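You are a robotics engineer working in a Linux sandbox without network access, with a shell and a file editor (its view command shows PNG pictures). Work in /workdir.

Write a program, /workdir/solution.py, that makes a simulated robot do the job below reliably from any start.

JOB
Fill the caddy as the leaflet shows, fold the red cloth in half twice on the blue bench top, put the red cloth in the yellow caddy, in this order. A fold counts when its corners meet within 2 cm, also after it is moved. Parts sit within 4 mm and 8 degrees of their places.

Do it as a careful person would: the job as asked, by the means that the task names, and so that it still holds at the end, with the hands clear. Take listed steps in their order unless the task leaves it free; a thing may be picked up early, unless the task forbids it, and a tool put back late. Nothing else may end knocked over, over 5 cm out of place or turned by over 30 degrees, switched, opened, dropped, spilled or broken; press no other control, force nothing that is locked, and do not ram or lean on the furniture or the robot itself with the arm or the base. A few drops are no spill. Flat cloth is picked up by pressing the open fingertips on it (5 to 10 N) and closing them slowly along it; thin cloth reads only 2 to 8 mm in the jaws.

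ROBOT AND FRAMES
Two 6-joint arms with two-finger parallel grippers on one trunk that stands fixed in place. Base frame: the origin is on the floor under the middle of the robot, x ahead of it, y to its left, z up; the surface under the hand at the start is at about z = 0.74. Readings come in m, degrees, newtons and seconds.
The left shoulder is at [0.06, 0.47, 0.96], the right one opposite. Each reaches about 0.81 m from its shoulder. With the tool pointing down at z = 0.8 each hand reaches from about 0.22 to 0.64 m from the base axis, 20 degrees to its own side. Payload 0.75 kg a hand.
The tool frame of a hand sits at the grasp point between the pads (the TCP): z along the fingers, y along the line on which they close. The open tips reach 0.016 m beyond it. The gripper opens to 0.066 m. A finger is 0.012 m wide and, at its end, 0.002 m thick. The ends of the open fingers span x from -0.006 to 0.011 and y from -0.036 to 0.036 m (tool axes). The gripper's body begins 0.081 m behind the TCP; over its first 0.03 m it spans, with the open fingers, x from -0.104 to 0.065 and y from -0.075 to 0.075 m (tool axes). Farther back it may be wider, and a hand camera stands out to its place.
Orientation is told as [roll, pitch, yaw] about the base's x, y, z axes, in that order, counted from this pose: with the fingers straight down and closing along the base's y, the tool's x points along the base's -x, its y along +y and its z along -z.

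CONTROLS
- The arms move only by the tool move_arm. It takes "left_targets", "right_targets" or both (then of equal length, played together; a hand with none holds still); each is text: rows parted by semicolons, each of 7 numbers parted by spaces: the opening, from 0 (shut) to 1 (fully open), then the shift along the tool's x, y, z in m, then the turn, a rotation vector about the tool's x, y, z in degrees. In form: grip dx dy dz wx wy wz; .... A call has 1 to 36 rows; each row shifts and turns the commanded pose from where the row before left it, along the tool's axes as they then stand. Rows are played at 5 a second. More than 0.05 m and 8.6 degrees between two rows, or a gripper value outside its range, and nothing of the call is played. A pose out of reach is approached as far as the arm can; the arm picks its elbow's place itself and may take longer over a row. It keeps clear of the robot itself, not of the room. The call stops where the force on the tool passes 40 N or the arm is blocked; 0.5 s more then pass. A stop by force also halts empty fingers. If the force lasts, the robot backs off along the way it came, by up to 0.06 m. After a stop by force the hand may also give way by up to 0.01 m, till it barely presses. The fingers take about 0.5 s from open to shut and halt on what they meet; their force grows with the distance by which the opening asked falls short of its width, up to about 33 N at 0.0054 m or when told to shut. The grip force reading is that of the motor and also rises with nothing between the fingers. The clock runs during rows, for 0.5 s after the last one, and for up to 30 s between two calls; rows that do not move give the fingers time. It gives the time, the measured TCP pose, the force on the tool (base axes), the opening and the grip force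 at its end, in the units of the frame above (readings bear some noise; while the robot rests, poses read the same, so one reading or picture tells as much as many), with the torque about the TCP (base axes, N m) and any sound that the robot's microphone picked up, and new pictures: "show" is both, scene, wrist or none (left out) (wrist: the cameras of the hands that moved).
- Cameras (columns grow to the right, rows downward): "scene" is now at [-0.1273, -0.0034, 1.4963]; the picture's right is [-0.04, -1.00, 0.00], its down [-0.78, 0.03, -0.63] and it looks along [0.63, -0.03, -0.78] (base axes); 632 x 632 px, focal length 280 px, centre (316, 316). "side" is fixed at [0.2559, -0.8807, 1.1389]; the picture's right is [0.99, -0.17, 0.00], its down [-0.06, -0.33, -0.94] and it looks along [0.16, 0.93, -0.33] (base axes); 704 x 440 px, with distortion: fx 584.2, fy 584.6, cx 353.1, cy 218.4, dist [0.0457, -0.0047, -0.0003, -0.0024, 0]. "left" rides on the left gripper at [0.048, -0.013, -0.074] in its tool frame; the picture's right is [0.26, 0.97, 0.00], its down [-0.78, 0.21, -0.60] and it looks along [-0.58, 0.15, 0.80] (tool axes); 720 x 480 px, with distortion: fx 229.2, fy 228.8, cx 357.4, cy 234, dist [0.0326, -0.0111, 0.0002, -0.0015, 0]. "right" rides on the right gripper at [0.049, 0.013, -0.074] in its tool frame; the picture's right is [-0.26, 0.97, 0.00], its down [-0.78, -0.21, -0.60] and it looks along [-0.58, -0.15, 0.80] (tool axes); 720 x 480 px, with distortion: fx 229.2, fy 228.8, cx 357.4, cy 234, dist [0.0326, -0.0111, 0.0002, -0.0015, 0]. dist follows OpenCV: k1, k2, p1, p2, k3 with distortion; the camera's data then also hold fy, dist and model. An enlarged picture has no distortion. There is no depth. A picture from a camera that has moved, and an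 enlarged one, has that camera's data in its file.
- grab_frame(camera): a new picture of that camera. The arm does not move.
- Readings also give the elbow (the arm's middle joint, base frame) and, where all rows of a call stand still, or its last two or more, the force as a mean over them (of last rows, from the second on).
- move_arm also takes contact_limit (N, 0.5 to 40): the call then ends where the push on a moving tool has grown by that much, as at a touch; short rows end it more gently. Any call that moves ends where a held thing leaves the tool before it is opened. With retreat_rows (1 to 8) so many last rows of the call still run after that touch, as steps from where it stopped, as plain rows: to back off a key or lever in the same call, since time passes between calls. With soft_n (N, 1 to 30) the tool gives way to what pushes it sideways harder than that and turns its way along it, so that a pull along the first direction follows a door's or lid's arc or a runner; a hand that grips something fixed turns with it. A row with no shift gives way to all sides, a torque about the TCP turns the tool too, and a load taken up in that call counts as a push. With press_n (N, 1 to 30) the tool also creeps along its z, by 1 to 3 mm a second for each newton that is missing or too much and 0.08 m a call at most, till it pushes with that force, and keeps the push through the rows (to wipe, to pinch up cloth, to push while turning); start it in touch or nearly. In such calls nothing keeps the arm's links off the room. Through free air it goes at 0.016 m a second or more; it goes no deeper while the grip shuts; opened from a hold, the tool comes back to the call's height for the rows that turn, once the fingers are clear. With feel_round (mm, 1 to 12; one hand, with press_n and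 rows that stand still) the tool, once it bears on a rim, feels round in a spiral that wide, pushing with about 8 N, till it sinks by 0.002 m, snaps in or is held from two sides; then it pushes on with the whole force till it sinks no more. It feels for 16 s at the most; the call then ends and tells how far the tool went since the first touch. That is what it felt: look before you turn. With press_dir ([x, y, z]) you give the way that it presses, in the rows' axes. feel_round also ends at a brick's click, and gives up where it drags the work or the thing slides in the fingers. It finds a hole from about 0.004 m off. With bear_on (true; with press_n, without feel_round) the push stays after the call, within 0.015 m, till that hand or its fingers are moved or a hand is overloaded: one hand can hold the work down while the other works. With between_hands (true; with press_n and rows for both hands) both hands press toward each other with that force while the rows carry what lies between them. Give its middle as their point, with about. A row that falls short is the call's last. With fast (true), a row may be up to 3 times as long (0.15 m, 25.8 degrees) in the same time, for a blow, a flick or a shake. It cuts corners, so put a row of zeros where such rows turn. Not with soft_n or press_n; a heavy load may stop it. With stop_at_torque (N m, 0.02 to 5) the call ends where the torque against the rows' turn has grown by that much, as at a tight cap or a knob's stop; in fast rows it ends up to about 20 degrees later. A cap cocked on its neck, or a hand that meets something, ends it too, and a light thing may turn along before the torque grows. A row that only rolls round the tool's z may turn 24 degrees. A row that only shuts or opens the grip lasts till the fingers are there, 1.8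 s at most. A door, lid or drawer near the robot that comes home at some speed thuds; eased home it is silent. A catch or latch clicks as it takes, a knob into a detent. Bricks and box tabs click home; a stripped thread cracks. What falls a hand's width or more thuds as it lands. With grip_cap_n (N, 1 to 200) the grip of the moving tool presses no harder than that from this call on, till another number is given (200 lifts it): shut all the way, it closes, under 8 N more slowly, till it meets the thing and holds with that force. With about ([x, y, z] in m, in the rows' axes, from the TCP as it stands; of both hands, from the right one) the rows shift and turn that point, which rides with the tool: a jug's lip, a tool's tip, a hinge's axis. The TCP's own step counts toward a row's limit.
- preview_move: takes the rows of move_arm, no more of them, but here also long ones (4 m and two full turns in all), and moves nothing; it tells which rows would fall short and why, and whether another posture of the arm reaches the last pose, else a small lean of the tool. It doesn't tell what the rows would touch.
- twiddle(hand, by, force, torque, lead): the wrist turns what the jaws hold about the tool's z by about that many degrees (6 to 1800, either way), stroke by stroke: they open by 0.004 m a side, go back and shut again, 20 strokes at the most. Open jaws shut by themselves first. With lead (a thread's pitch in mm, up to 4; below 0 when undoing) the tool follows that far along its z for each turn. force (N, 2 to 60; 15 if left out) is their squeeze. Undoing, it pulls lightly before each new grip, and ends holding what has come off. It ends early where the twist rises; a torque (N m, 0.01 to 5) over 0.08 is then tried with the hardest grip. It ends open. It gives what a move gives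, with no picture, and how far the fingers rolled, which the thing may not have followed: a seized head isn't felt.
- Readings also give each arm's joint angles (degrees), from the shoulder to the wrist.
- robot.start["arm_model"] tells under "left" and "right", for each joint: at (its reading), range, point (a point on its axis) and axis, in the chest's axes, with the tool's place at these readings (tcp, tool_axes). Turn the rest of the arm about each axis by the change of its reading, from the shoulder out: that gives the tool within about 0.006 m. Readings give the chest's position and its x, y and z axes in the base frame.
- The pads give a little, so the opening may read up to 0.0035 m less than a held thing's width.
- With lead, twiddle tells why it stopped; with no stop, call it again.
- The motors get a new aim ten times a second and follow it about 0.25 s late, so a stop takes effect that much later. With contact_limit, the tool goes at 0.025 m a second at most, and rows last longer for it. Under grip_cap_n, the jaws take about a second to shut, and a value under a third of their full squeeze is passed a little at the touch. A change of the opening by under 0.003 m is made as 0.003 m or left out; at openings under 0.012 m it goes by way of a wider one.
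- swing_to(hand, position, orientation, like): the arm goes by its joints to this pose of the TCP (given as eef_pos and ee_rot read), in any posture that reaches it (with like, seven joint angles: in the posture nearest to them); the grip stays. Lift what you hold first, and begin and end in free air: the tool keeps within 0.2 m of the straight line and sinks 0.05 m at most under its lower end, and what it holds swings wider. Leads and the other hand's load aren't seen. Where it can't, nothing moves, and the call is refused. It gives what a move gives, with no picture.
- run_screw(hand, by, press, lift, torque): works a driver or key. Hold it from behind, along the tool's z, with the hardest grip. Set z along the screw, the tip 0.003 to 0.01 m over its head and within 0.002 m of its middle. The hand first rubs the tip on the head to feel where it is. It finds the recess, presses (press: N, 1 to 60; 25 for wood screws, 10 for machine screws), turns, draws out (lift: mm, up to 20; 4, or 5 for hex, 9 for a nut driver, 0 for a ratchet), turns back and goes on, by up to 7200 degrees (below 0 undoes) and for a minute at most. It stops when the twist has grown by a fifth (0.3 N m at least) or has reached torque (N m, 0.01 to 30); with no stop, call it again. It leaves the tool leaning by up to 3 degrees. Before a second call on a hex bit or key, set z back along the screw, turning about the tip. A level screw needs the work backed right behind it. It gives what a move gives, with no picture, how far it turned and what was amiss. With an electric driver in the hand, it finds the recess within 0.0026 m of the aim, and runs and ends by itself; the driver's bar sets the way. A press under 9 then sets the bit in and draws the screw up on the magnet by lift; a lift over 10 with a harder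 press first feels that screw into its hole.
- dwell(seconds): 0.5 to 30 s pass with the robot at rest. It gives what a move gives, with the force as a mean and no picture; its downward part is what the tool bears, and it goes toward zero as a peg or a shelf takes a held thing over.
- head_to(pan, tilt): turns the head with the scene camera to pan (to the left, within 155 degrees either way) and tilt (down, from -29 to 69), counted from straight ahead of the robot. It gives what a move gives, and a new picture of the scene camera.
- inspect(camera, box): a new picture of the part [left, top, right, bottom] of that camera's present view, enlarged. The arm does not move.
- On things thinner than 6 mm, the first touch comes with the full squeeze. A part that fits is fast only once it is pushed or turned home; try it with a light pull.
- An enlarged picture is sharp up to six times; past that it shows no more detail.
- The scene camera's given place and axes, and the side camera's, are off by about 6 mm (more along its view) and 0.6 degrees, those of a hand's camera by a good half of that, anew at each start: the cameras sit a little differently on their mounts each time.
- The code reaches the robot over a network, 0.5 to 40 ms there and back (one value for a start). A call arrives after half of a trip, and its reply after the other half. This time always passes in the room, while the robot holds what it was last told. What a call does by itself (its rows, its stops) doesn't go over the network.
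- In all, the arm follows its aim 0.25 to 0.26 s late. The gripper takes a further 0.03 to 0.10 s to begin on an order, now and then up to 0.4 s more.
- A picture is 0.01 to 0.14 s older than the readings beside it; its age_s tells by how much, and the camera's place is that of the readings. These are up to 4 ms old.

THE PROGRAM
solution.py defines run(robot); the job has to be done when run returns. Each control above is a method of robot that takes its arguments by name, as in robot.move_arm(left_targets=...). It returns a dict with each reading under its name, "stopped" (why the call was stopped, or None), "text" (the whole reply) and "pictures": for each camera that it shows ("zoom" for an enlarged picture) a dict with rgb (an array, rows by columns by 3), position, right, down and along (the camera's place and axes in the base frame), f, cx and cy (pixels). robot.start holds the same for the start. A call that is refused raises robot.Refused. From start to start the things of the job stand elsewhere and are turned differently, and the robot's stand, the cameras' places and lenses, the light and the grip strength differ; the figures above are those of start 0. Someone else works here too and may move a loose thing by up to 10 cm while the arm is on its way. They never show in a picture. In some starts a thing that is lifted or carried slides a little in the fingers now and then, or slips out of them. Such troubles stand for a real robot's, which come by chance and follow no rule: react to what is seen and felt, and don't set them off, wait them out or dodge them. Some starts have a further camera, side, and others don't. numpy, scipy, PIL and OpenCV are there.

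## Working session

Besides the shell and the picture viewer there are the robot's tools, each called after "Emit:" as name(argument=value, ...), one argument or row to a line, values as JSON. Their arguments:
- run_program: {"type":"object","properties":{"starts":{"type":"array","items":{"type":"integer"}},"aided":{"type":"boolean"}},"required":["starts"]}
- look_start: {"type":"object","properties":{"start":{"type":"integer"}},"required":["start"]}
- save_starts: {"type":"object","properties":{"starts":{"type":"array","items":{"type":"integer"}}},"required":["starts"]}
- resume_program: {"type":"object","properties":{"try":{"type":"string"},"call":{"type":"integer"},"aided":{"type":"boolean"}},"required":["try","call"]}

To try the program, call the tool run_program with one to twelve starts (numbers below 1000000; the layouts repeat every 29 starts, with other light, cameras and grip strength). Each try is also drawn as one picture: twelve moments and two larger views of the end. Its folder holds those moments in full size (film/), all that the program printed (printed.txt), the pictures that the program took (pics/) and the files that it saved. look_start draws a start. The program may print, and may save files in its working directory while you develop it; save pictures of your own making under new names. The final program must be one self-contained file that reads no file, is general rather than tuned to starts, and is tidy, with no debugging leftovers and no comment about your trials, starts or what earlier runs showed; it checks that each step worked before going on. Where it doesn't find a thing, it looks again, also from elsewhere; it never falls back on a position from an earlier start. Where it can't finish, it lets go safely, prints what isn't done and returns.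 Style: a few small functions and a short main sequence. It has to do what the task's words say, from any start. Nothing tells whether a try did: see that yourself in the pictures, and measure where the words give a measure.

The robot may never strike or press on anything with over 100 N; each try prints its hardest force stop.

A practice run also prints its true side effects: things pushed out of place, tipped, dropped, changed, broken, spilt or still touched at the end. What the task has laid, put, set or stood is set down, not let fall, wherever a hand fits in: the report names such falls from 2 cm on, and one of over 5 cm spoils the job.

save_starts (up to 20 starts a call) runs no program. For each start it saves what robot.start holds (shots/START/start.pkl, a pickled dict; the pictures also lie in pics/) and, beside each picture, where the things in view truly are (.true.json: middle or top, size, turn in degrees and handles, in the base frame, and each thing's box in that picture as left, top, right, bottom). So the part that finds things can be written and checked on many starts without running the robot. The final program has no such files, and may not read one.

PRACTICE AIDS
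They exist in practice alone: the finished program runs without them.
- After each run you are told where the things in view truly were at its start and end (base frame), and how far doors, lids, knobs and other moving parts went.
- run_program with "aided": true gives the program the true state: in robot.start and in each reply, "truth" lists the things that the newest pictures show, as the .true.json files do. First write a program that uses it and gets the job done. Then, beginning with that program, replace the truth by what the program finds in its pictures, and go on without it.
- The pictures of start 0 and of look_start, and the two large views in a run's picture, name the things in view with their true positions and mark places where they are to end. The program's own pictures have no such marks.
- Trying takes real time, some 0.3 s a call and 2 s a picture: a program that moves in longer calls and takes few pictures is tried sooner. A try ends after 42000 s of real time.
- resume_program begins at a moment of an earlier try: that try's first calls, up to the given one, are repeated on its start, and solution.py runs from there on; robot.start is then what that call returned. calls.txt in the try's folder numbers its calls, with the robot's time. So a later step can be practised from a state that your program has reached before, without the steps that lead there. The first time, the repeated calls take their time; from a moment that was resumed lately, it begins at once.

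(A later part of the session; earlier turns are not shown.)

```bash
cd /workdir && cat src/d_fill.py
```

```text
# ---------------------------------------------------------------- filling the caddy

CARRY = 0.135                       # how far a part is lifted to pass over the others
BODY = list(itertools.product(np.linspace(-0.11, 0.07, 13), np.linspace(-0.08, 0.08, 12), [-0.081]))   # the gripper's underside


def corners_round(part, pose, margin):
    reach = part.radius + margin
    return apply(pose, list(itertools.product((-reach, reach), (-reach, reach), (-0.01, part.height + 0.005))))


def seat(caddy, part):
    """A part's pose in its hole."""
    return caddy @ frame(origin=(*HOLES[part.name][:2], FLOOR))


def grasp(part, foot, yaw, tilt):
    return tool_pose(foot + UP * part.grip, yaw, tilt)


def placing(goal, grip, yaw):
    """The tool's pose, at about that yaw, that puts a part on the goal; grip is the tool's pose in the part's frame."""
    return goal @ frame(turn(UP * (yaw + np.pi / 2 - heading((goal @ grip)[:, 1])))) @ grip


def approach(arm, hand):
    """Two poses on the way to a grip: high over the parts, and just behind it."""
    hover = hand @ frame(origin=(0, 0, -0.055))
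    return arm.raised(hover, max(0.06, BENCH + 0.2 - hover[2, 3])), hover


def work_area(cell):
    y = cell.caddy[1, 3]
    return np.array(list(itertools.product((0.2, 0.7), (y - 0.36, y + 0.5), (BENCH, BENCH + 0.12))))


def overview(cell):
    """A scene picture of the work area; if the caddy has been moved, it is found anew."""
    cell.clear()
    if abs(cell.reply["head pan, tilt"][0]) > 5:
        cell.turn_head(0)
    view, corners = cell.scene(work_area(cell)), caddy_corners(cell.caddy)
    eye, _, met = fit_caddy(view, cell.caddy, (0.003, 0.005))
    keep('over',view,cell.right,PARTS[0],T=dict(TRUTH),G=getattr(cell,'G',None)) #DEV
    print('over',met.sum(),np.abs(view.pixel(corners, eye) - view.pixel(corners)).max().round(1)) #DEV
    if met.sum() < 80 or np.abs(view.pixel(corners, eye) - view.pixel(corners)).max() > 3:
        survey(cell)
        view = cell.scene(work_area(cell))
    return view


def lookouts(cell, view):
    """Pictures to search in, each with its camera: the scene's, then the hands' from above."""
    yield view, cell.scene
    for arm, aside, tilt in ((cell.right, 0, 15), (cell.left, 0.35, 15), (cell.right, 0.05, -10)):
        y = np.clip(cell.caddy[1, 3] + aside, arm.shoulder[1] - 0.4, arm.shoulder[1] + 0.4)
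        arm.swing(arm.raised(tool_pose((0.3, y, 1.1), 0, rad(tilt)), 0))
        yield arm.look(work_area(cell)), arm.look
        arm.park()


def seated(cell, part):
    """Whether a part shows where it belongs: its cap to the scene camera, or else its outline to any."""
    goal = seat(cell.caddy, part)
    print('seated',part.name,round(cap_cover(cell.scene(corners_round(part, goal, 0.03)), part, goal),2),err(cell,part,goal)) #DEV
    for _, camera in lookouts(cell, None):
        view = camera(corners_round(part, goal, 0.03))
        if camera == cell.scene and cap_cover(view, part, goal) > 0.3:
            return True
        pose, share = fit_part(view, part, goal, (0.004, 0.004, 0.003, 0.003, 0.003))
        print('  outline',round(share,2),round(cap_cover(view, part, pose),2)) #DEV
        if share > 0.42 and cap_cover(view, part, pose) > 0.1:
            return True
    return False


def candidates(cell, scene, part):
    """Poses in which a part seems to stand, or else to lie, each with the share of its edges that were met."""
    for attitudes, spread, leans in ((UPRIGHT, (0.012, 0.012, 0.003), (0.003, 0.06)), (LYING, (0.003, 0.008, 0.008), [0.1])):
        for view, camera in lookouts(cell, scene):
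            for guess in find_part(view, part, attitudes):
                close = camera(corners_round(part, guess, 0.03))
                for lean in leans:
                    pose, share = fit_part(close, part, guess, (*spread, lean, lean))
                    keep('cand',close,cell.right,part,fit=pose,guess=guess,G=getattr(cell,'G',None)) #DEV
                    print('cand',part.name,lean,round(share,2),pose[:3,3],pose[:3,2]) #DEV
                    if share > 0.47 and plausible(close, part, pose):
                        yield settled(close, part, pose), share


def locate(cell, scene, part, tried):
    """A part's pose, or None. Faint candidates, and those tried in vain, count only if no better one turns up."""
    best, merit = None, 0
    for pose, share in candidates(cell, scene, part):
        share -= 0.13 * sum(norm((pose - other)[:3, 3]) < 0.03 and abs(pose - other)[2, 2] < 0.5 for other in tried)
        if share > merit:
            best, merit = pose, share
        if merit > 0.55:
            break
    cell.clear()
    return best


def awkwardness(arm, part, foot, yaw, tilt):
    """How awkward it is to hold a standing part in this way; inf if the arm can't."""
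    pose = grasp(part, foot, yaw, tilt)
    swerve, stretch = np.arccos(np.cos(yaw - arm.bearing(foot))), arm.stretch(shifted(pose, UP * 0.04))
    bend = arm.bend(pose)
    if swerve > rad(160) - 2 * tilt * (tilt > rad(20)) or not 0.2 + 0.25 * np.sin(tilt) < stretch <= STRETCH or bend < 0.2:
        return np.inf
    to_eye = unit(((pose @ arm.mount)[:3, 3] - foot)[:2])
    ways = [(seat(arm.cell.caddy, other)[:3, 3] - foot)[:2] for other in PARTS[:PARTS.index(part)]]
    hidden = any(norm(way) < 0.055 and unit(way) @ to_eye > 0.7 for way in ways)
    strain = 10 * max(0, stretch - 0.555) + 2 * max(0, 0.35 - bend)
    return tilt + swerve * (0.05 + tilt) + strain + hidden


def plan(arm, part, start, goal, tilts):
    """The least awkward way to move a part between two points: the tool's pose in the part's frame and its yaw
    at the goal. None if there is no way."""
    yaws, ways = rad(np.arange(0, 360, 10)), []
    for tilt in rad(tilts):
        costs = np.array([[awkwardness(arm, part, foot, yaw, tilt) for yaw in yaws] for foot in (start, goal)])
        ways.append((costs.min(1).sum(), tilt, *yaws[costs.argmin(1)]))
    cost, tilt, yaw, end_yaw = min(ways)
    return (grasp(part, 0, yaw, tilt), end_yaw) if cost < np.inf else None


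def free_spots(cell, view):
    """Points of the bench and of the caddy's bay with nothing near them."""
    tones = colours(view)
    bench = np.array(list(itertools.product(np.arange(0.28, 0.56, 0.02), np.arange(-0.7, 0.3, 0.02), [BENCH])))
    bay = apply(cell.caddy, list(itertools.product((-0.09, -0.06, -0.03), (-0.08, -0.04, 0, 0.04, 0.08), [FLOOR])))
    round_them = [along(angle) * reach for angle in rad(np.arange(0, 360, 20)) for reach in (0.01, 0.022, 0.034)]
    return np.concatenate([spots[sample(np.float32(tones == colour), view.pixel(spots[:, None] + round_them)).min(1) > 0.5]
                           for spots, colour in ((bench, "bench"), (bay, "yellow"))])


def choose_move(cell, spots, part, foot):
    """Arm, goal, grip and last yaw for a standing part: into the hole if that can be done, else to a better place."""
    goal = seat(cell.caddy, part)
    for arm in (cell.right, cell.left):
        way = plan(arm, part, foot, goal[:3, 3], range(0, 31, 5))
        if way and (arm is cell.right or arm.stretch(placing(goal, *way)) < 0.56):
            return arm, goal, *way
    top = UP * (part.grip + 0.04)
    arm = min(cell.arms, key=lambda arm: arm.least_tilt(foot + top) + (arm is cell.left) * 0.1)

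    def by_way_of(spot):
        """The lean that the move to a spot needs, and how awkward it is to set down there and to take up again."""
        tilt, again = max(arm.least_tilt(at + top) for at in (foot, spot)), cell.right.least_tilt(spot + top)
        if tilt + again == np.inf:
            return np.inf, tilt
        return (min(awkwardness(arm, part, spot, arm.bearing(spot) + swerve, tilt) for swerve in (-0.5, 0, 0.5))
                + 2 * awkwardness(cell.right, part, spot, cell.right.bearing(spot), again)
                + 0.2 * norm(spot - foot) + 5 * max(0, 0.33 - spot[0])), tilt

    costs, tilts = np.reshape([by_way_of(spot) for spot in spots], (-1, 2)).T
    for i in np.argsort(costs)[:np.isfinite(costs).sum()]:
        way = plan(arm, part, foot, spots[i], np.degrees(tilts[i]) + np.arange(0, 7, 2))
        if way:
            return arm, frame(origin=spots[i]), *way
    raise Trouble(f"no arm can move the {part.name}")


def choose_rescue(cell, spots, part, pose, view):
    """The same for a part that has fallen over. Leaning fingers stand it up by its cap;
    where they have no room, it is first taken by its body and laid elsewhere."""
    busy = view.blank(np.float32(~np.isin(colours(view), ("bench", "yellow"))), Cloth(view).outline)
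    busy = cv2.blur(view.blank(busy, corners_round(part, pose, 0.005)), (7, 7))
    by_cap = [tip_pose((0.6 * part.cap_radius, 0, part.cap_foot + 0.004), 0, tilt) for tilt in rad([60, 70])]
    by_body = [tip_pose((0.6 * part.radius, 0, 0.6 * part.shoulder), 0, tilt, roll)
               for tilt in rad([90, 70, 110]) for roll in (0, np.pi)]
    places = [frame(turn(UP * yaw), spot) for spot in sorted(spots, key=lambda spot: norm(spot - pose[:3, 3]))
              for yaw in rad(np.arange(0, 360, 15))]

    def works(arm, hand):
        body = apply(hand, BODY)
        crowded = (sample(busy, view.pixel(body)[None])[0] > 0.5) & (body[:, 2] < BENCH + 0.095)
        return not crowded.any() and all(map(arm.manages, (hand, *approach(arm, hand), arm.raised(hand, CARRY))))

    def beds(arm):
        for place in places:
            near = [place @ frame(LYING[i]) @ frame(origin=(-part.radius, 0, -part.height / 2)) for i in (0, -2, 2)]
            ends = apply(near[0], [UP * 0, UP * part.height])
            if norm(spots[:, None] - ends, axis=2).min(0).max() < 0.027 and all(works(arm, bed @ by_cap[1]) for bed in near):
                yield near[0]

    for grip, arm in itertools.product(by_cap + by_body, (cell.right, cell.left)):
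        if works(arm, pose @ grip):
            for goal in places if grip[2, 3] > part.shoulder else beds(arm):
                if works(arm, goal @ grip):
                    return arm, goal, grip, heading((goal @ grip)[:, 1]) - np.pi / 2
    raise Trouble(f"no arm can pick up the fallen {part.name}")


def take(arm, part, pose, grip):
    """Grip a part, with the tool at that pose in its frame, and lift it."""
    high, hover = approach(arm, pose @ grip)
    width = 2 * (part.cap_radius if grip[2, 3] > part.shoulder else part.radius)
    arm.swing(high)
    arm.grip = width / 0.066 + 0.33
    arm.move(hover)
    view = arm.look(corners_round(part, pose, 0.025))
    seen, share = fit_near(view, part, pose)
    keep('take',view,arm,part,fit=seen,guess=pose) #DEV
    print('take',part.name,arm.side,round(share,2),(gap(pose,seen)*U).round(1)) #DEV
    if share < 0.45:
        raise Trouble(f"the {part.name} is no longer there")
    goal = settled(view, part, seen) @ grip @ frame(origin=(-0.0015, 0, 0))
    arm.move(goal @ frame(origin=(0, 0, -0.012)), step=0.02)
    arm.settle(goal, 0.0025, 3)
    arm.jaws(*np.arange(arm.grip - 0.07, (width - 0.002) / 0.066, -0.055), 0, 0, grip_cap_n=25)
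    say(arm,'shut',goal) #DEV
    if not width - 0.005 < arm.reading("finger_gap") < 2 * part.radius + 0.004:
        raise Trouble(f"the fingers missed the {part.name}")
    hand = arm.hand()
    arm.held = inv(hand) @ settled(view, part, seen)
    arm.move(shifted(hand, UP * 0.034), arm.raised(hand, CARRY), step=0.015)


def sight_held(arm, part, sightings, hole=()):
    """Measure how the part lies in the fingers, in a picture that also holds the points round its hole.
    Reflections and edges behind it can mislead, so of the weighted sightings the one nearest to the others counts."""
    hand, weight = arm.hand(), 1
    view = arm.look([*corners_round(part, hand @ arm.held, 0.02), *hole])
    pose, share = fit_part(view, part, hand @ arm.held, (0.004, 0.004, 0.004, 0.03, 0.03))
    slid, more = max((fit_part(view, part, hand @ arm.held, (0.008, 0.008, 0.02, lean, lean)) for lean in (0.03, 0.25)),
                     key=lambda fit: fit[1])
    print('held',TRUTH.get(N[part.name],{}).get('tilt'),round(share,2),round(more,2),(twist(inv(hand@arm.held)@pose)*U).round(1),(twist(inv(hand@arm.held)@slid)*U).round(1),'foot',(apply(inv(hand),pose[:3,3])*1e3).round(1),'cap',(apply(inv(hand)@pose,UP*part.grip)*1e3).round(1)) #DEV
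    if max(share, more) < 0.45:
        raise Trouble(f"the {part.name} isn't seen in the fingers")
    if more > share + 0.12:
        pose, sightings[:] = slid, [(inv(hand) @ slid, 0)]
    if part.shiny and len(hole):
        pose, clearness = fit_foot(view, part, pose, (hand @ sightings[-1][0])[:3, 3])
        print('  foot',round(clearness,2),(apply(inv(hand),pose[:3,3])*1e3).round(1)) #DEV
        weight = (clearness / 0.085) ** 2
    keep('held',view,arm,part,fit=pose,guess=hand@arm.held) #DEV
    sightings.insert(0, (inv(hand) @ pose, weight))
    arm.held = min((held for held, _ in sightings),
                   key=lambda held: sum(weight * norm((held - other)[:3, 3]) for other, weight in sightings))
    return view


def sight_hole(arm, part, goal, sightings):
    """Look at the held part over the caddy. Gives its seat as the arm would go to it, if enough of the caddy shows."""
    caddy = arm.cell.caddy
    view = sight_held(arm, part, sightings, corners_round(part, seat(caddy, part), 0.04)[::2] + UP * RIM)
    eye, _, met = fit_caddy(view, caddy)
    print('hole',met.sum(),(gap(view.pose,eye)*U).round(1),((seat(view.pose @ inv(eye) @ caddy, part)-goal)[:3,3]*1e3).round(1)) #DEV
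    return seat(view.pose @ inv(eye) @ caddy, part) if met.sum() >= 20 else goal


def hold_over(arm, goal, yaw, height):
    return arm.raised(placing(goal, inv(arm.held), yaw), height)


def lower(arm, goal, mouth):
    """Lower the held part's foot to the goal, or till it meets something; it is brought dead on line
    at the height of the hole's mouth. Gives the height that is left, and the aim at which it barely touched."""
    lagging, foot, light = 0, (arm.hand() @ arm.held)[:3, 3], arm.aim
    for _ in range(40):
        miss, height = goal[:3, 3] - foot, foot[2] - goal[2, 3]
        if height < 0.001 or lagging > 0.0045:
            break
        inside = height < mouth - 0.005
        off_line = 0 < height - mouth < 0.005 and norm(miss[:2]) > 0.0006 and lagging < 0.002
        drop = min(height, 0.005) if inside else 0 if off_line else 0.002
        due = foot + arm.creep(arm.held[:3, 3], np.r_[miss[:2] * (0 if inside else 0.8), -drop])
        foot, light = (arm.hand() @ arm.held)[:3, 3], arm.aim if lagging < 0.0018 else light
        lagging = max(0, 0.9 * lagging + foot[2] - due[2])
        print('  low',((foot-goal[:3,3])*1e3).round(1),drop,round(lagging*1e3,1),arm.reading('force')) #DEV
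    return foot[2] - goal[2, 3], light


def let_go(arm, room):
    """Open by so much, undo any spring of the arm to the side, and withdraw."""
    hand = arm.hand()
    arm.jaws(*np.minimum((np.r_[0.003, 0.007, room] + arm.reading("finger_gap")) / 0.066, 1))
    say(arm,'opened',hand) #DEV
    arm.held = None
    arm.settle(shifted(hand, UP * (arm.hand() - hand)[2, 3]), 0.003, 2)
    arm.move(arm.raised(hand, 0.035), arm.raised(hand, 0.09), step=0.015)


def feel_in(arm, goal):
    """Feel round for the hole with a part that bears on its rim. Gives the height that is left."""
    arm.cell.call("move_arm", **{f"{arm.side}_targets": "0 0 0 0 0 0 0; 0 0 0 0 0 0 0"},
                  press_n=5, feel_round=4, press_dir=(-arm.hand()[2, :3]).tolist())
    arm.aim, arm.stopped = arm.read(), True
    return (arm.hand() @ arm.held - goal)[2, 3]


def insert(arm, part, yaw):
    """Put the held part into its hole."""
    goal, mouth = seat(arm.cell.caddy, part), RIM - FLOOR
    arm.carry(hold_over(arm, goal, yaw, CARRY))
    for attempt in range(4):
        sightings = [(arm.held, 1)]
        for height in (0.055, 0.035 - 0.004 * attempt, 0.012):
            arm.move(hold_over(arm, goal, yaw, mouth + height), step=0.015)
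            goal = sight_hole(arm, part, goal, sightings)
        left, _ = lower(arm, goal, mouth)
        print('left',part.name,round(left*1e3,1)) #DEV
        if 0.008 < left < mouth - 0.006:
            left, _ = lower(arm, goal, mouth)
            print('again',part.name,round(left*1e3,1)) #DEV
        if left > 0.012:
            left = feel_in(arm, goal)
            print('felt-in',part.name,round(left*1e3,1)) #DEV
        if left < 0.012:
            return let_go(arm, 0.011)
        arm.move(arm.raised(arm.hand(), 0.03), step=0.01)
    raise Trouble(f"the {part.name} doesn't go into its hole")


def set_down(arm, part, goal, yaw):
    """Set the held part down on the bench."""
    arm.carry(hold_over(arm, goal, yaw, CARRY))
    sightings = [(arm.held, 1)]
    for height in (0.06, 0.03):
        arm.move(hold_over(arm, goal, yaw, height), step=0.015)
        with contextlib.suppress(Trouble):
            sight_held(arm, part, sightings)
    arm.move(hold_over(arm, goal, yaw, 0.014), step=0.015)
    _, light = lower(arm, frame(origin=(*(arm.hand() @ arm.held)[:2, 3], goal[2, 3] - 0.003 - 0.017 * goal[2, 2])), -1)
    H0=arm.hand() #DEV
    arm.cell.play({arm: [(light, arm.grip)]})
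    say(arm,'eased',H0) #DEV
    if TRUTH: arm.cell.scene(corners_round(part,goal,.03)); print('stood',part.name,err(arm.cell,part,goal)) #DEV
    let_go(arm, 0.028)


def recover(arm, part, spots):
    """After a mishap: stand a part that is still held by its cap on a free spot, and withdraw."""
    with contextlib.suppress(Trouble):
        hand = arm.hand()
        if arm.held is None or arm.reading("finger_gap") < 0.008:
            return let_go(arm, 0.015)
        for spot in sorted(spots, key=lambda spot: norm(spot - hand[:3, 3])):
            goal, grip, yaw = frame(origin=spot), inv(arm.held), arm.bearing(spot)
            if grip[2, 3] > part.shoulder and arm.manages(shifted(placing(goal, grip, yaw), UP * 0.03)):
                arm.move(arm.raised(hand, 0.034), arm.raised(hand, 0.08), step=0.015)
                return set_down(arm, part, goal, yaw)
    withdraw(arm.cell)


def move_on(cell, view, part, pose):
    """Move a part on from a pose. Tells whether it went to its hole."""
    spots = free_spots(cell, view)
    arm, goal, grip, yaw = (choose_move(cell, spots, part, pose[:3, 3]) if pose[2, 2] > 0.5 else
                            choose_rescue(cell, spots, part, pose, view))
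    print('plan',arm.side,goal[:3,3],np.degrees([np.arccos(-grip[2,2]),heading((pose@grip)[:,1])-np.pi/2,yaw]).round(),'LYING'*int(pose[2,2]<.5)) #DEV
    direct = np.allclose(goal, seat(cell.caddy, part))
    try:
        take(arm, part, pose, grip)
        insert(arm, part, yaw) if direct else set_down(arm, part, goal, yaw)
    except Trouble:
        recover(arm, part, spots)
        raise
    return direct


def stow(cell, part):
    """Bring a part into its hole, by way of the bench where no one grip reaches both places. Tells whether it is in."""
    view, tried = overview(cell), []
    for _ in range(7):
        pose, direct = locate(cell, view, part, tried), False
        if pose is None:
            break
        print('loc',part.name,pose[:3,3],err(cell,part,pose)) #DEV
        try:
            direct = move_on(cell, view, part, pose)
        except Trouble as trouble:
            print(f"{trouble}; trying again")
            tried.append(pose)
        view = overview(cell)
        if direct and seated(cell, part):
            return True
        if len(tried) == 4:
            break
    return False


def fill(cell):
    """Stow the four bottles, then the rest. A part that can't be had is tried again once others are out of its way."""
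    left = list(PARTS)
    for part in PARTS[:4] + PARTS * 2:
        if part in left and stow(cell, part):
            left.remove(part)
    if left:
        raise Trouble(f"not in its hole: {', '.join(part.name for part in left)}")
```

```bash
cd /workdir && cat src/a_base.py src/b_item.py src/g_main.py | grep -v '#DEV'
```

```text
"""Fill the sampling caddy, fold the cloth twice and lay it in the caddy.

Poses are 4 x 4 matrices in the base frame; lengths are in metres.
"""
import collections
import contextlib
import itertools
import re

import cv2
import numpy as np
from scipy.spatial.transform import Rotation

inv, norm, rad = np.linalg.inv, np.linalg.norm, np.radians
UP = np.array([0.0, 0.0, 1.0])
DOWN = np.diag([-1.0, 1.0, -1.0])   # the tool's axes with the fingers straight down
TIP = np.array([[1, 0, 0, 0.0025], [0, 1, 0, 0], [0, 0, 1, 0.016], [0, 0, 0, 1]])   # between the fingertips
BENCH = 0.74
RIM = 0.034                         # height of the caddy's block of holes
WALL = 0.0255                       # height of the caddy's walls
FLOOR = 0.005                       # height of the caddy's floor
BAY = np.array([-0.028, 0, FLOOR])  # the middle of the caddy's open bay
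HOLES = {                           # x, y and radius in the caddy's frame, as the leaflet shows
    "red": (0.1, -0.099, 0.0185), "green": (0.1, -0.052, 0.0185),
    "blue": (0.1, -0.005, 0.0185), "purple": (0.1, 0.042, 0.0185),
    "spirit": (0.1, 0.079, 0.0134), "thermometer": (0.0825, 0.109, 0.0077),
    "marker": (0.1175, 0.109, 0.0077)}


class Trouble(Exception):
    """A step did not work."""


class Halt(Trouble):
    """A move was cut short."""


# ---------------------------------------------------------------- geometry

def turn(vector):
    return Rotation.from_rotvec(vector).as_matrix()


def frame(axes=np.eye(3), origin=(0, 0, 0)):
    pose = np.eye(4)
    pose[:3, :3], pose[:3, 3] = axes, origin
    return pose


def nudge(step):
    """The pose of a shift and a rotation vector."""
    return frame(turn(step[3:6]), step[:3])


def twist(pose):
    return np.r_[pose[:3, 3], Rotation.from_matrix(pose[:3, :3]).as_rotvec()]


def apply(pose, points):
    return np.asarray(points) @ pose[:3, :3].T + pose[:3, 3]


def apply_each(poses, edges):
    return np.einsum("kij,snj->skni", poses[:, :3, :3], edges) + poses[:, None, :3, 3]


def shifted(pose, by):
    return frame(pose[:3, :3], pose[:3, 3] + by)


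def gap(start, goal):
    """Shift and rotation vector from one pose to another, in base axes."""
    return np.r_[(goal - start)[:3, 3], twist(goal @ inv(start))[3:]]


def blend(start, goal, share):
    step = gap(start, goal) * share
    return frame(turn(step[3:]) @ start[:3, :3], start[:3, 3] + step[:3])


def unit(vector):
    return vector / (norm(vector, axis=-1, keepdims=True) + 1e-12)


def heading(vector):
    return np.arctan2(vector[1], vector[0])


def along(angle):
    return np.array([np.cos(angle), np.sin(angle), 0.0])


def tool_pose(point, yaw, tilt=0.0):
    """The fingers lean from straight down toward `yaw` and close level, across it."""
    return frame(turn(UP * yaw) @ turn([0, -tilt, 0]) @ DOWN, point)


def tip_pose(point, yaw, tilt=0.0, roll=0.0):
    """The same with the fingertips at the point, and rolled about the level line along `yaw`."""
    return frame(turn(along(yaw) * roll) @ tool_pose(point, yaw, tilt)[:3, :3], point) @ inv(TIP)


def leaned(pose, spin):
    """A tool's pose turned about its fingertips."""
    tips = pose @ TIP
    return frame(turn(spin) @ tips[:3, :3], tips[:3, 3]) @ inv(TIP)


def on_bench(point, yaw=0.0):
    return frame(turn(UP * yaw), (point[0], point[1], BENCH))


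def slopes(function, at):
    """The value of a function and its Jacobian."""
    value = function(at)
    return value, np.stack([(function(at + 1e-5 * e) - value) / 1e-5 for e in np.eye(len(at))], 1)


# ---------------------------------------------------------------- the parts

Part = collections.namedtuple("Part", "name cap body height radius shoulder cap_radius cap_foot grip shiny", defaults=[False])
BOTTLE = (0.085, 0.0177, 0.06, 0.0135, 0.07, 0.087)
PEN = (0.125, 0.0067, 0.1, 0.0077, 0.1, 0.114)
PARTS = [*(Part(colour, colour, "white", *BOTTLE) for colour in ("purple", "blue", "green", "red")),
         Part("spirit", "black", "black", 0.089, 0.0124, 0.062, 0.0095, 0.072, 0.089, shiny=True),
         Part("thermometer", "orange", "grey", *PEN, shiny=True), Part("marker", "black", "black", *PEN)]

UPRIGHT = [np.eye(3)]               # the axes of a part that stands, and of one that has fallen over
LYING = [turn(UP * yaw) @ turn([0, np.pi / 2, 0]) for yaw in rad(np.arange(0, 360, 6))]

PALETTE = [                         # how things show, in shade and in gloss
    ("bench", 130, 155, 180), ("bench", 158, 176, 200), ("white", 215, 215, 215), ("grey", 115, 120, 132),
    ("black", 55, 52, 56), ("black", 85, 84, 90), ("yellow", 200, 175, 50), ("yellow", 235, 225, 150),
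    ("yellow", 160, 130, 30), ("orange", 225, 135, 50), ("orange", 230, 160, 95), ("purple", 170, 88, 208),
    ("purple", 170, 122, 205), ("blue", 70, 125, 215), ("blue", 105, 155, 230), ("green", 80, 187, 117),
    ("green", 104, 182, 146), ("red", 217, 86, 85), ("red", 225, 135, 133)]


def colours(view):
    """For each pixel, the name of the nearest colour of the palette; the bench sets the white balance."""
    def tone(rgb):
        return np.log(np.asarray(rgb) + 12) @ [[1.6, 0, 0.15], [-1.6, 1, 0.15], [0, -1, 0.15]]

    ahead = view.on_plane(np.indices(view.rgb.shape[:2])[::-1].transpose(1, 2, 0), BENCH)[..., 0]
    bench = view.rgb[(view.rgb[..., 2] > 1.1 * view.rgb[..., 0] + 5) & (ahead > 0.25) & (ahead < 0.85)]
    gains = PALETTE[0][1:] / np.median(bench, 0) if len(bench) else np.ones(3)
    tones = tone(view.rgb * np.sqrt(gains * gains.mean()))
    return np.array([name for name, *_ in PALETTE])[np.argmin([norm(tones - tone(rgb), axis=2) for _, *rgb in PALETTE], 0)]


def coverage(view, mask, feet, axis, heights, widths):
    """For each foot of a part, the share of points at these heights and sideways offsets that fall on the mask."""
    sides = unit(np.cross(axis, feet - view.pose[:3, 3]))[:, None]
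    height, width = np.array(list(itertools.product(heights, widths))).T[..., None]
    return np.nan_to_num(sample(mask.astype(np.float32), view.pixel(feet[:, None] + axis * height + sides * width))).mean(1)


def likeness(view, masks, part, feet, axis):
    """For each foot, how well the colours on and round the part's cap and body fit, from 0 to 1."""
    def share(which, heights, widths):
        return coverage(view, masks[which], feet, axis, heights, widths)

    cap, body = np.linspace(part.cap_foot, part.height, 4), np.linspace(part.height - 0.08, part.cap_foot - 0.025, 5)
    inside, outside = np.array([-0.7, 0, 0.7]), np.array([-1, 1])
    return (share(0, cap, inside * part.cap_radius) * (0.4 + 0.6 * share(1, body, inside * part.radius))
            * (1 - share(0, cap, outside * (part.cap_radius + 0.004)))
            * (1 - share(0, [part.height + 1.5 * part.cap_radius + 0.004], inside * part.cap_radius) / 2)
            * (1 - share(1, body, outside * (part.radius + 0.004))))


def find_part(view, part, attitudes):
    """The likeliest poses of a part in a picture, best first; it is UPRIGHT or LYING."""
    tones = colours(view)
    masks, cap = (tones == part.cap, tones == part.body), (part.cap_foot + part.height) / 2
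    height = BENCH + 0.002 + (cap if attitudes is UPRIGHT else part.radius)
    caps = view.on_plane(np.argwhere(masks[0][::2, ::2])[:, ::-1] * 2, height)
    caps = caps[(caps[:, 0] > 0.17) & (caps[:, 0] < 0.8)][:30000]
    caps = caps[::1 + len(caps) * len(attitudes) // 200000]
    scores = np.array([likeness(view, masks, part, caps - axes[:, 2] * cap, axes[:, 2]) for axes in attitudes if len(caps)])
    for _ in range(4):
        if scores.max(initial=0) > 0.15:
            which, where = np.unravel_index(scores.argmax(), scores.shape)
            yield frame(attitudes[which], caps[where]) @ frame(origin=-UP * cap)
            scores = scores * (norm(caps - caps[where], axis=1) > 0.03)


def cap_cover(view, part, pose):
    """The share of a part's cap that shows in its colour."""
    return coverage(view, colours(view) == part.cap, pose[None, :3, 3], pose[:3, 2],
                    np.linspace(part.cap_foot + 0.003, part.height, 5), np.linspace(-0.6, 0.6, 5) * part.cap_radius)[0]


def plausible(view, part, pose):
    """Whether the cap has its colour there, and a fallen part has bench, caddy or cloth on both sides."""
    ground = (colours(view) == "bench") | (yellowness(view.rgb) > 0.17) | (redness(view.rgb) > 0.2)
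    beside = coverage(view, ground, pose[None, :3, 3], pose[:3, 2], np.linspace(-0.015, part.height + 0.015, 9),
                      np.array([-1, 1]) * (part.radius + 0.015))
    return cap_cover(view, part, pose) > 0.22 and (pose[2, 2] > 0.5 or beside[0] > 0.5)


def settled(view, part, pose):
    """A part's seen pose, made upright; or else made level and slid along the line of sight onto the bench."""
    axes, cap, eye = UPRIGHT[0], apply(pose, UP * part.grip), view.pose[:3, 3]
    if pose[2, 2] < 0.5:
        axes = turn(UP * heading(pose[:, 2])) @ LYING[0]
        cap = eye + (cap - eye) * (BENCH + 0.002 + part.radius - eye[2]) / (cap - eye)[2]
    return frame(axes, cap) @ frame(origin=-UP * part.grip)


def part_edges(part, eye):
    """Short edges on a part's outline and under its cap, seen from a point; all in the part's frame."""
    facing, edges = heading(eye), []
    for radius, low, high in ((part.radius, 0.001, part.shoulder), (part.cap_radius, part.cap_foot, part.height - 0.001)):
        half = np.arccos(min(radius / norm(eye[:2]), 1))
        for side, z in itertools.product((-half, half), np.arange(low + 0.002, high - 0.002, 0.002)):
            edges.append([along(facing + side) * radius + UP * (z + end) for end in (0, 0.0005)])
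        rims = [(low, eye[2] > 0 or low > 0.001)] + [(high, eye[2] < high)] * (low > 0.001)
        for z, near in rims:
            for angle in np.linspace(-half, half, 20) if near else np.linspace(half, 2 * np.pi - half, 28):
                edges.append([along(facing + angle + end) * radius + UP * z for end in (-0.02, 0.02)])
    return np.transpose(edges, (1, 0, 2))


def contrast(before, after):
    """Over 1 where two colours differ clearly."""
    return norm(before - after, axis=-1) / (0.0125 * (before + after).mean(-1) + 2)


def fit_part(view, part, pose, spread):
    """A part's pose (origin at its foot) fitted to a picture, and the share of its edges there that were met.

    The spread bounds the shift of its top and its lean from the given pose.
    """
    edges = part_edges(part, apply(inv(pose), view.pose[:3, 3])) - UP * part.height
    smooth, blurred = (cv2.GaussianBlur(view.rgb, (0, 0), sigma) for sigma in (1, 2.5))
    steps = np.random.default_rng(0).uniform(-1, 1, (3000, 6)) * np.r_[spread, 0]
    tops = pose @ frame(origin=UP * part.height) @ np.array([nudge(step) for step in steps])
    middle, normal = middles(view.pixel(apply_each(tops, edges[:, ::2])))
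    scores = np.nansum(np.minimum(contrast(sample(blurred, middle + 2 * normal), sample(blurred, middle - 2 * normal)), 6), 1)

    def strength(pixels):
        rows = sample(smooth, pixels)
        return np.log2(1 + contrast(rows[:, :-4], rows[:, 4:]))

    fits = []
    for top in tops[np.argsort(-scores)[:6]]:
        x, _, met = fit_edges(lambda x: view.pixel(apply(top @ nudge(np.r_[x, 0]), edges)), strength,
                              np.array(spread) / 2, (10, 6, 4, 3, 3))
        top = top @ nudge(np.r_[x, 0])
        shown = np.isfinite(sample(smooth[..., 0], view.pixel(apply(top, edges)))).mean()
        fits.append((top @ frame(origin=-UP * part.height), met.mean() / max(shown, 0.6)))
    return max(fits, key=lambda fit: fit[1])


def fit_foot(view, part, pose, foot):
    """A shiny part mirrors what is under it, so its foot shows well only against a dark hole; edges beyond the
    expected foot are shadows. Gives the pose, leaned about the grip, whose foot lies on such an edge, and how clear that is."""
    facing = heading(apply(inv(pose), view.pose[:3, 3]))
    arc = [along(facing + angle) * part.radius + UP * 0.001 for angle in np.linspace(-0.7, 0.7, 15)]
    leans = np.arange(-33, 8) * 0.002
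    poses = np.array([pose @ frame(turn(along(facing - np.pi / 2) * lean), UP * part.grip) @ frame(origin=-UP * part.grip)
                      for lean in leans + apply(inv(pose), foot) @ along(facing) / part.grip])
    red = np.log(sample(view.rgb[..., 0] + 10, view.pixel(apply_each(poses, np.array([arc]))[0])))
    drops = np.fmax(np.percentile(red[:-4] - red[4:], 20, axis=1), 0.15 * (leans[2:-2] == 0))
    return poses[2 + drops.argmax()], drops.max()


def fit_near(view, part, pose):
    """The same for a part near a pose; where its edges are faint, the search starts from its colours."""
    fits = [fit_part(view, part, pose, (0.015, 0.015, 0.009, 0.02, 0.02))]
    if fits[0][1] < 0.55:
        fits += [fit_part(view, part, pose, spread)
                 for spread in ((0.027, 0.027, 0.012, 0.03, 0.03), (0.012, 0.012, 0.009, 0.13, 0.13))]
        seeded = [fit_part(view, part, guess, (0.004, 0.004, 0.008, 0.02, 0.02))
                  for guess in find_part(view, part, UPRIGHT if pose[2, 2] > 0.5 else LYING)]
        fits += [fit for fit in seeded if norm((fit[0] - pose)[:2, 3]) < 0.03]
    return max(fits, key=lambda fit: fit[1])


# ---------------------------------------------------------------- the job

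def withdraw(cell):
    """Let go safely: what a hand holds is lowered first."""
    for arm in cell.arms:
        with contextlib.suppress(Trouble, cell.robot.Refused):
            drop = (arm.tip() if arm.held is None else (arm.hand() @ arm.held)[:3, 3])[2] - BENCH - 0.01
            if arm.grip == 0 and arm.reading("finger_gap") > 0.001 and drop > 0.01:
                arm.move(arm.eased(shifted(arm.hand(), -UP * drop)), contact_limit=15)
        with contextlib.suppress(Trouble, cell.robot.Refused):
            arm.held = None
            arm.jaws(max(arm.grip, 0.7))
            if arm.tip()[2] < BENCH + 0.15:
                rise(arm)


def persist(cell, step, *arguments, till=None):
    """Take a step with the cloth, and anew after a mishap; `till` looks whether it has worked."""
    for _ in range(3):
        try:
            outcome = step(cell, *arguments)
            if till is None:
                return outcome
        except Trouble as trouble:
            print(f"{trouble}; trying again")
            withdraw(cell)
        if till and till():
            return
    raise Trouble(f"the step '{step.__name__.replace('_', ' ')}' doesn't work")


def halved(cell, size, side):
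    """Whether the cloth, which had that depth and width, is now half as long on one side."""
    cloth = see_cloth(cell)
    seen = np.array([cloth.depth, cloth.width])
    if np.abs(seen - size / (1 + np.eye(2)[side])).max() < 0.035:
        return True
    if np.abs(seen - size).max() < 0.045:
        return False
    raise Trouble("the cloth is out of shape")


def in_bay(cell):
    """Whether the cloth lies in the caddy's bay."""
    cloth = see_cloth(cell)
    return norm((apply(inv(cell.caddy), cloth.middle) - BAY)[:2]) < 0.07


def make_room(cell):
    """Slide the caddy to the right where it would keep the right hand from the cloth."""
    overview(cell)
    cell.home = cell.caddy
    if right_limit(cell) > 0.08:
        haul(cell, [shifted(cell.home, EY * (limit - right_limit(cell))) for limit in (0.02, 0.04, 0.06, 0.07, 0.08)], 0.018)


def fold(cell):
    make_room(cell)
    flat = see_cloth(cell)
    size = np.array([flat.depth, flat.width])
    persist(cell, first_fold, flat.depth, till=lambda: halved(cell, size, 0))
    persist(cell, second_fold, persist(cell, Brink, END_GRIP), till=lambda: halved(cell, size / (2, 1), 1))


def put_away(cell):
    """Slide the caddy within the left hand's reach, and lay the cloth in it."""
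    haul(cell, BERTHS, 0.018)
    recalibrate(cell.left)
    errors = cell.left.errors
    persist(cell, turn_cloth)
    persist(cell, lay_in, persist(cell, Brink, CORNER_GRIP), errors, till=lambda: in_bay(cell))


def slide_back(cell):
    if cell.home is not None:
        haul(cell, [cell.home], 0.026)


def check(cell):
    """Look it all over; a part that has left its hole is put back."""
    missing = [part.name for part in PARTS if not (seated(cell, part) or stow(cell, part))] + ["cloth"] * (not in_bay(cell))
    if missing:
        raise Trouble(f"not seen in the caddy: {', '.join(missing)}")


def run(robot):
    cell = Cell(robot)
    todo = {"fill the caddy": fill, "fold the cloth": fold, "put the cloth in the caddy": put_away,
            "slide the caddy back": slide_back, "check it all": check}
    try:
        survey(cell)
        for arm in cell.arms:
            calibrate(arm)
        for name, step in list(todo.items()):
            step(cell)
            del todo[name]
        print("The job is done.")
    except Exception as trouble:
        withdraw(cell)
            slide_back(cell)
            todo.pop("slide the caddy back", None)
        print(f"Stopped, because {trouble}. Not done: {', '.join(todo)}.")
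```

```bash
cd /workdir && cat src/b_view.py | grep -v '#DEV'; cat mkf.sh mk.sh
```

```text
# ---------------------------------------------------------------- pictures

MOUNT_SPREAD = np.array([0.0025, 0.0025, 0.0035, 0.004, 0.004, 0.004])   # how far a hand's camera may sit off its place


class View:
    """A picture with its camera's pose and lens."""

    def __init__(self, picture):
        axes = np.c_[picture["right"], picture["down"], picture["along"]]
        self.rgb = cv2.GaussianBlur(picture["rgb"].astype(np.float32), (0, 0), 0.8)
        self.told = frame(Rotation.from_matrix(axes).as_matrix(), picture["position"])
        self.pose = self.told
        self.focal = np.array([picture["f"], picture.get("fy", picture["f"])])
        self.centre = np.array([picture["cx"], picture["cy"]]) - 0.5
        self.dist = np.array(picture.get("dist", np.zeros(5)), float)

    def pixel(self, points, pose=None):
        """Where points of the base frame show; those behind the camera fall outside."""
        local = apply(inv(self.pose if pose is None else pose), points)
        x, y = (np.clip(local[..., i] / np.maximum(local[..., 2], 1e-4), -2.2, 2.2) for i in (0, 1))
        k1, k2, p1, p2, k3 = self.dist
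        r = np.minimum(x * x + y * y, 4)
        return self.centre + self.focal * np.stack(
            [x * k + 2 * p1 * x * y + p2 * (r + 2 * x * x), y * k + p1 * (r + 2 * y * y) + 2 * p2 * x * y], -1)

    def on_plane(self, pixels, height):
        """The points at a given height that show at pixels of an undistorted picture."""
        flat = (pixels - self.centre) / self.focal
        rays = np.insert(flat, 2, 1, axis=-1) @ self.pose[:3, :3].T
        return self.pose[:3, 3] + rays * (height - self.pose[2, 3]) / rays[..., 2:]

    def outline(self, mask, height):
        """The outline of the mask's largest patch, taken to lie at a given height."""
        mask = cv2.morphologyEx(mask.astype(np.uint8), cv2.MORPH_CLOSE, np.ones((3, 3)))
        patches = cv2.findContours(mask, cv2.RETR_EXTERNAL, cv2.CHAIN_APPROX_NONE)[0]
        if not patches:
            raise Trouble("nothing of that colour is in view")
        return self.on_plane(max(patches, key=cv2.contourArea)[:, 0], height)

    def blank(self, image, points):
        """Clear the part of an image that the points span."""
        return cv2.fillConvexPoly(image, cv2.convexHull(self.pixel(points).astype(np.int32)), 0)

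    def box(self, points):
        """The part of the picture that holds the points."""
        pixels, size = self.pixel(points), np.array(self.rgb.shape[1::-1])
        low, high = np.clip(pixels.min(0), 0, size), np.clip(pixels.max(0), 0, size)
        half = size / 2 * np.clip(((high - low) / size).max(), 1 / 6, 1)
        middle = np.clip((low + high) / 2, half, size - half)
        return [int(round(v)) for v in np.r_[middle - half, middle + half]]


def sample(image, pixels):
    pixels = pixels.astype(np.float32)
    return cv2.remap(image, pixels[..., 0], pixels[..., 1], cv2.INTER_LINEAR, borderValue=(np.nan,) * 4)


def yellowness(rgb):
    """From 0.2 to 0.6 on the caddy, about 0 on wood and white, below 0 on the bench."""
    red, green, blue = np.moveaxis(rgb, -1, 0)
    return (green - blue - np.abs(red - green)) / (rgb.max(-1) + 10)


def middles(ends):
    """Middle and outward normal of short edges given by the pixels of their two ends."""
    return ends.mean(0), unit((ends[1] - ends[0])[..., ::-1] * [-1, 1])


def fit_edges(project, strength, spread, reaches):
    """Fit a model's edges to a picture.

    project(x) gives the edges' ends in pixels, strength(pixels) the step across them along
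    rows of pixels; spread is the prior's deviation of x. Gives x, its information matrix and
    which edges were met.
    """
    x, prior = np.zeros(len(spread)), np.diag(1 / np.square(spread))
    for reach in reaches:
        middle, normal = middles(project(x))
        steps = np.arange(-reach - 2, reach + 2.1, 0.5)
        step = np.nan_to_num(strength(middle[:, None] + steps[:, None] * normal[:, None]))
        peaks = (step[:, 1:-1] > 1) & (step[:, 1:-1] >= np.maximum(step[:, :-2], step[:, 2:]))
        steps, seen = steps[2:-2], peaks.any(1)
        best = np.argmax(peaks * (step * np.exp(-0.5 * (steps / reach) ** 2))[:, 1:-1], 1) + 1
        before, peak, after = (step[np.arange(len(step)), best + i] for i in (-1, 0, 1))
        fine = 0.25 * np.clip((before - after) / np.minimum(before - 2 * peak + after, -1e-6), -2, 2)
        found = middle + (steps[best] + fine)[:, None] * normal
        for scale in reach / np.array([3, 3, 5, 5]):
            miss, slope = slopes(lambda y: ((project(y).mean(0) - found) * normal).sum(1), x)
            weight = seen / (2 * scale * (1 + (miss / scale) ** 2)) ** 2
            information = slope.T @ (slope * weight[:, None])
            x = x - np.linalg.solve(information + prior, slope.T @ (weight * miss) + prior @ x)
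    return x, information, seen & (np.abs(miss) < reaches[-1] / 3)


def fit_fingers(view, mount):
    """The error of a hand camera's mount, from the dark ends of the open fingers; its information; the edges met."""
    outline = np.array([(0.0167, 0.0509, -0.024), (0.0082, 0.0346, 0.016), (0.0082, 0.033, 0.016),
                        (-0.0017, 0.033, 0.016), (-0.0043, 0.033, 0.002)])
    lines = [np.linspace(a, b, int(norm(b - a) / 0.0015) + 1)[1:-1] for a, b in itertools.pairwise(outline)]
    edges = np.concatenate([[line[:-1], line[1:]] for line in lines], 1)
    edges, bright = np.concatenate([edges, edges[::-1] * [1, -1, 1]], 1), view.rgb.max(2)

    def strength(pixels):
        rows = sample(bright, pixels)
        return (rows[:, 4:] - rows[:, :-4]) / 8

    def fit(start):
        x, information, met = fit_edges(lambda x: view.pixel(edges, mount @ nudge(start + x)), strength,
                                        2 * MOUNT_SPREAD, (12, 8, 5, 3, 3))
        return start + x, information, met

    return max((fit(np.r_[shift, np.zeros(4)]) for shift in itertools.product((-0.005, 0, 0.005), repeat=2)),
               key=lambda fit: fit[2].sum())


# ---------------------------------------------------------------- the caddy

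def caddy_edges(eye):
    """Short edges on the caddy's outline and round its holes, seen from a point; all in the caddy's frame.

    The yellow lies to their left. Also tells which of them are rims of plain holes.
    """
    corners = [(-0.13, -0.124), (0.07, -0.124), (0.13, -0.124), (0.13, 0.124), (0.07, 0.124), (-0.13, 0.124)]
    edges = []
    for a, b in itertools.pairwise(np.insert(corners + corners[:1], 2, 0, axis=1)):
        height = 0 if np.cross(eye - a, b - a)[2] > 0 else RIM if min(a[0], b[0]) > 0 else WALL
        shares = np.arange(0.0035, norm(b - a), 0.007)
        edges += [(a + unit(b - a) * share + UP * height, unit(b - a), False) for share in shares]
    for (x, y, radius), angle in itertools.product(HOLES.values(), rad(np.arange(0, 360, 12))):
        plain = radius < 0.015
        edges.append(([x, y, RIM] + along(angle) * (radius if plain else 0.0227), along(angle - np.pi / 2), plain))
    points, ways, plain = map(np.array, zip(*edges))
    return points + 0.0005 * np.array([-1, 1])[:, None, None] * ways, plain


def best_overlap(view, poses, blur=2):
    """Of many similar poses of the caddy, the one whose edges lie best on the picture's."""
    edges, plain = caddy_edges(apply(inv(poses[len(poses) // 2]), view.pose[:3, 3]))
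    score = cv2.GaussianBlur(np.clip(yellowness(view.rgb), 0, 0.2), (0, 0), blur)
    middle, normal = middles(view.pixel(apply_each(poses, edges[:, ~plain])))
    inner, outer = (sample(score, middle + side * blur * normal) for side in (-1.5, 1.5))
    return poses[np.argmax(np.nansum(inner - outer, 1))]


def fit_caddy(view, caddy, spread=(0.01, 0.04), reaches=(24, 14, 8, 5, 3, 3)):
    """The camera pose from which the caddy looks as it does, its information, and the edges met."""
    edges, plain = caddy_edges(apply(inv(caddy), view.pose[:3, 3]))
    edges = apply(caddy, edges)

    def strength(pixels):
        rows = sample(view.rgb, pixels)
        wide = np.pad(rows, ((0, 0), (8, 3), (0, 0)), "edge")
        yellow, red = yellowness(wide), wide[..., 0] + 1
        inner = np.minimum(yellow[:, :-15], yellow[:, 5:-10])
        fall = np.where(plain[:, None], 1 - red[:, 15:] / red[:, 5:-10], inner - yellow[:, 15:])
        return norm(rows[:, :-4] - rows[:, 4:], axis=2) / 12 * np.clip(fall / 0.08 - 1, 0, 1) * (inner > 0.06)

    x, information, met = max((fit_edges(lambda x: view.pixel(edges, view.pose @ nudge(x)), strength, np.repeat(spread, 3),
                                         reaches[first:]) for first in range(len(reaches) - 2)), key=lambda fit: fit[2].sum())
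    return view.pose @ nudge(x), information, met


def search_caddy(view, caddy):
    """The same for a camera whose pose is only roughly known."""
    spins = turn(rad(list(itertools.product(range(-8, 9), range(-8, 9), range(-10, 11, 2)))))
    seen, fits = best_overlap(view, np.array([view.pose @ frame(spin) @ inv(view.pose) @ caddy for spin in spins]), 4), []
    for lean in ((0, 0, 0), (0.04, 0, 0), (-0.04, 0, 0), (0, 0.04, 0), (0, -0.04, 0)):
        guess = seen @ frame(turn(lean))
        eye, information, met = fit_caddy(view, guess)
        fits.append((caddy @ inv(guess) @ eye, information, met))
    return max(fits, key=lambda fit: fit[2].sum())


def spot_caddy(view):
    """The square of the caddy's size that best covers a scene picture's largest yellow patch."""
    outline, squares = view.outline(yellowness(view.rgb) > 0.17, BENCH + 0.015), []
    for yaw in rad(np.arange(0, 90, 1.5)):
        plan = on_bench(outline.mean(0), yaw) @ frame(origin=(-0.32, -0.32, 0))
        hull = cv2.convexHull(np.int32(apply(inv(plan), outline)[:, :2] / 0.004 + 0.5))
        top = cv2.fillConvexPoly(np.zeros((160, 160), np.float32), hull, 1)
        _, score, _, place = cv2.minMaxLoc(cv2.blur(top, (57, 57)) + cv2.blur(top, (65, 65)) - cv2.blur(top, (75, 75)))
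        squares.append((score, yaw, *apply(plan, np.r_[place, 0] * 0.004)))
    _, yaw, *point = max(squares)
    return on_bench(point, yaw)


def find_caddy(view):
    """Search an enlarged scene picture for the caddy's pose."""
    square, fits = spot_caddy(view), []
    for quarter in (0, 90, 180, 270):
        caddy = square @ frame(turn(UP * rad(quarter)))
        for shifts, spins, blur in ((np.arange(-10, 11) * 0.006, np.arange(-9, 10, 3), 5), (np.arange(-4, 5) * 0.003, range(-3, 4), 2)):
            poses = [caddy @ frame(turn(UP * rad(spin))) for spin in spins]
            caddy = best_overlap(view, np.array([shifted(pose, (x, y, 0)) for pose in poses for x in shifts for y in shifts]), blur)
        eye, _, met = fit_caddy(view, caddy, (0.02, 0.03), (8, 5, 3, 3))
        fits.append((view.pose @ inv(eye) @ caddy, met.sum()))
    pose, met = max(fits, key=lambda fit: fit[1])
    if met < 120:
        raise Trouble("the caddy isn't in this picture")
    return pose


# ---------------------------------------------------------------- the cloth and the bench

def redness(rgb):
    """About 0.6 on the cloth; below 0.2 on the bench, the caddy and wood."""
    red, green, blue = np.moveaxis(rgb, -1, 0)
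    return (red - green - np.abs(green - blue)) / (red + 20)


class Cloth:
    """The cloth as a picture shows it. Its corners go near left, near right, far right, far left."""

    def __init__(self, view):
        self.outline = view.outline(redness(view.rgb) > 0.2, BENCH + 0.002)
        angle = rad((cv2.minAreaRect(self.outline[:, :2].astype(np.float32))[2] + 45) % 90 - 45)
        self.corners = np.array([self.outline[np.argmax(self.outline @ along(angle + way))]
                                 for way in rad([135, 225, 315, 45])])
        self.middle = self.corners.mean(0)
        self.leftward = unit(self.corners[0] - self.corners[1])
        self.ahead = np.cross(self.leftward, UP)
        self.width = norm(self.corners[0] - self.corners[1])
        self.sides = norm(self.corners[[3, 2]] - self.corners[[0, 1]], axis=1)
        self.depth = self.sides.max()
        light = sample(view.rgb.max(2), view.pixel(np.array([[*self.corners[:2], self.middle]]) - self.ahead * 0.007))[0]
        self.hidden = light[:2] < 0.55 * light[2]     # which near corners reach behind the robot's dark chest

    def rim(self, point, way):
        """Where the outline is met from a point within it, along a way."""
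        offsets = self.outline - point
        ahead = offsets[(np.abs(offsets @ np.cross(UP, way)) < 0.02) & (offsets @ way > 0)] @ way
        if not len(ahead):
            raise Trouble("the cloth is out of shape")
        return point + way * np.median(ahead)

    def side_frame(self, right, length):
        """A frame at a right corner, with its y along the near or far side there, fitted over some length."""
        across, onward = ((self.outline - self.corners[right]) @ way for way in (self.leftward, self.ahead))
        side = (np.abs(onward) < 0.035) & (across > 0.02) & (across < length)
        if side.sum() < 10:
            raise Trouble("the cloth is out of shape")
        return on_bench(self.corner(right), heading(self.ahead) - np.polyfit(across[side], onward[side], 1)[0])

    def corner(self, which, later=None):
        """A corner of the box that holds all the layers there, in this picture or a later one."""
        ways, outline = np.array([self.ahead, self.leftward]), (Cloth(later) if later else self).outline
        ways *= np.sign(ways @ (self.corners[which] - self.middle))[:, None]
        corner = outline[np.argmax(outline @ ways.sum(0))]
        near = outline[norm(outline - corner, axis=1) < 0.04]
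        return np.percentile(near @ ways.T, 92, axis=0) @ ways + UP * BENCH

    def shows(self, view):
        """Whether another picture has red all over the cloth's inner part, wherever no finger hides it."""
        rgb = sample(view.rgb, view.pixel(0.7 * self.outline[None] + 0.3 * self.middle))
        red = redness(rgb)[rgb.max(-1) > 70] > 0.2
        return red.sum() > 0.9 * len(red)

    def fit(self, view):
        """The camera pose from which the outline looks as it does, its information, and the edges met."""
        red, edges = redness(view.rgb), np.stack([self.outline[:-12:8], self.outline[12::8]])

        def strength(pixels):
            rows = sample(red, pixels)
            return (rows[:, :-4] - rows[:, 4:]) / 0.1 * (sample(view.rgb.max(2), pixels)[:, 4:] > 70)

        fits = [fit_edges(lambda x: view.pixel(edges, view.pose @ nudge(x)), strength, np.repeat([0.008, 0.015], 3),
                          (*wide, 24, 12, 6, 4)) for wide in ((), (50, 36, 24))]
        x, information, met = max(fits, key=lambda fit: fit[2].sum())
        return view.pose @ nudge(x), information, met


def find_brink(view, xs, ys):
    """Which of the ys is the bench's left edge, where its blue gives way to the pale wall beyond."""
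    rgb = sample(view.rgb, view.pixel(np.stack(np.broadcast_arrays(xs[:, None], ys, BENCH), -1)))
    inner, outer = rgb[:, :-8] + 1, rgb[:, 8:] + 1
    steps = np.log(outer[..., 0] / inner[..., 0])
    fading = np.log(inner[..., 2] / outer[..., 2]) + steps
    steps = np.where((inner[..., 2] > np.maximum(inner[..., 0], 70)) & (fading > 0.1), steps, 0)
    score = np.convolve(np.nan_to_num(steps).clip(0).mean(0), np.ones(5) / 5, "same")
    if score.max() < 0.03:
        raise Trouble("the bench's edge isn't in view")
    return ys[4 + score.argmax()]
#!/bin/bash
/workdir/mk.sh d_fill e_haul f_fold x_dev x_dev2 g_main x_resume
#!/bin/bash
cd /workdir; cat src/a_base.py src/b_view.py src/b_item.py src/c_arm.py $(for f in "$@"; do echo src/$f.py; done) > solution.py; python3 -m py_compile solution.py; date
```

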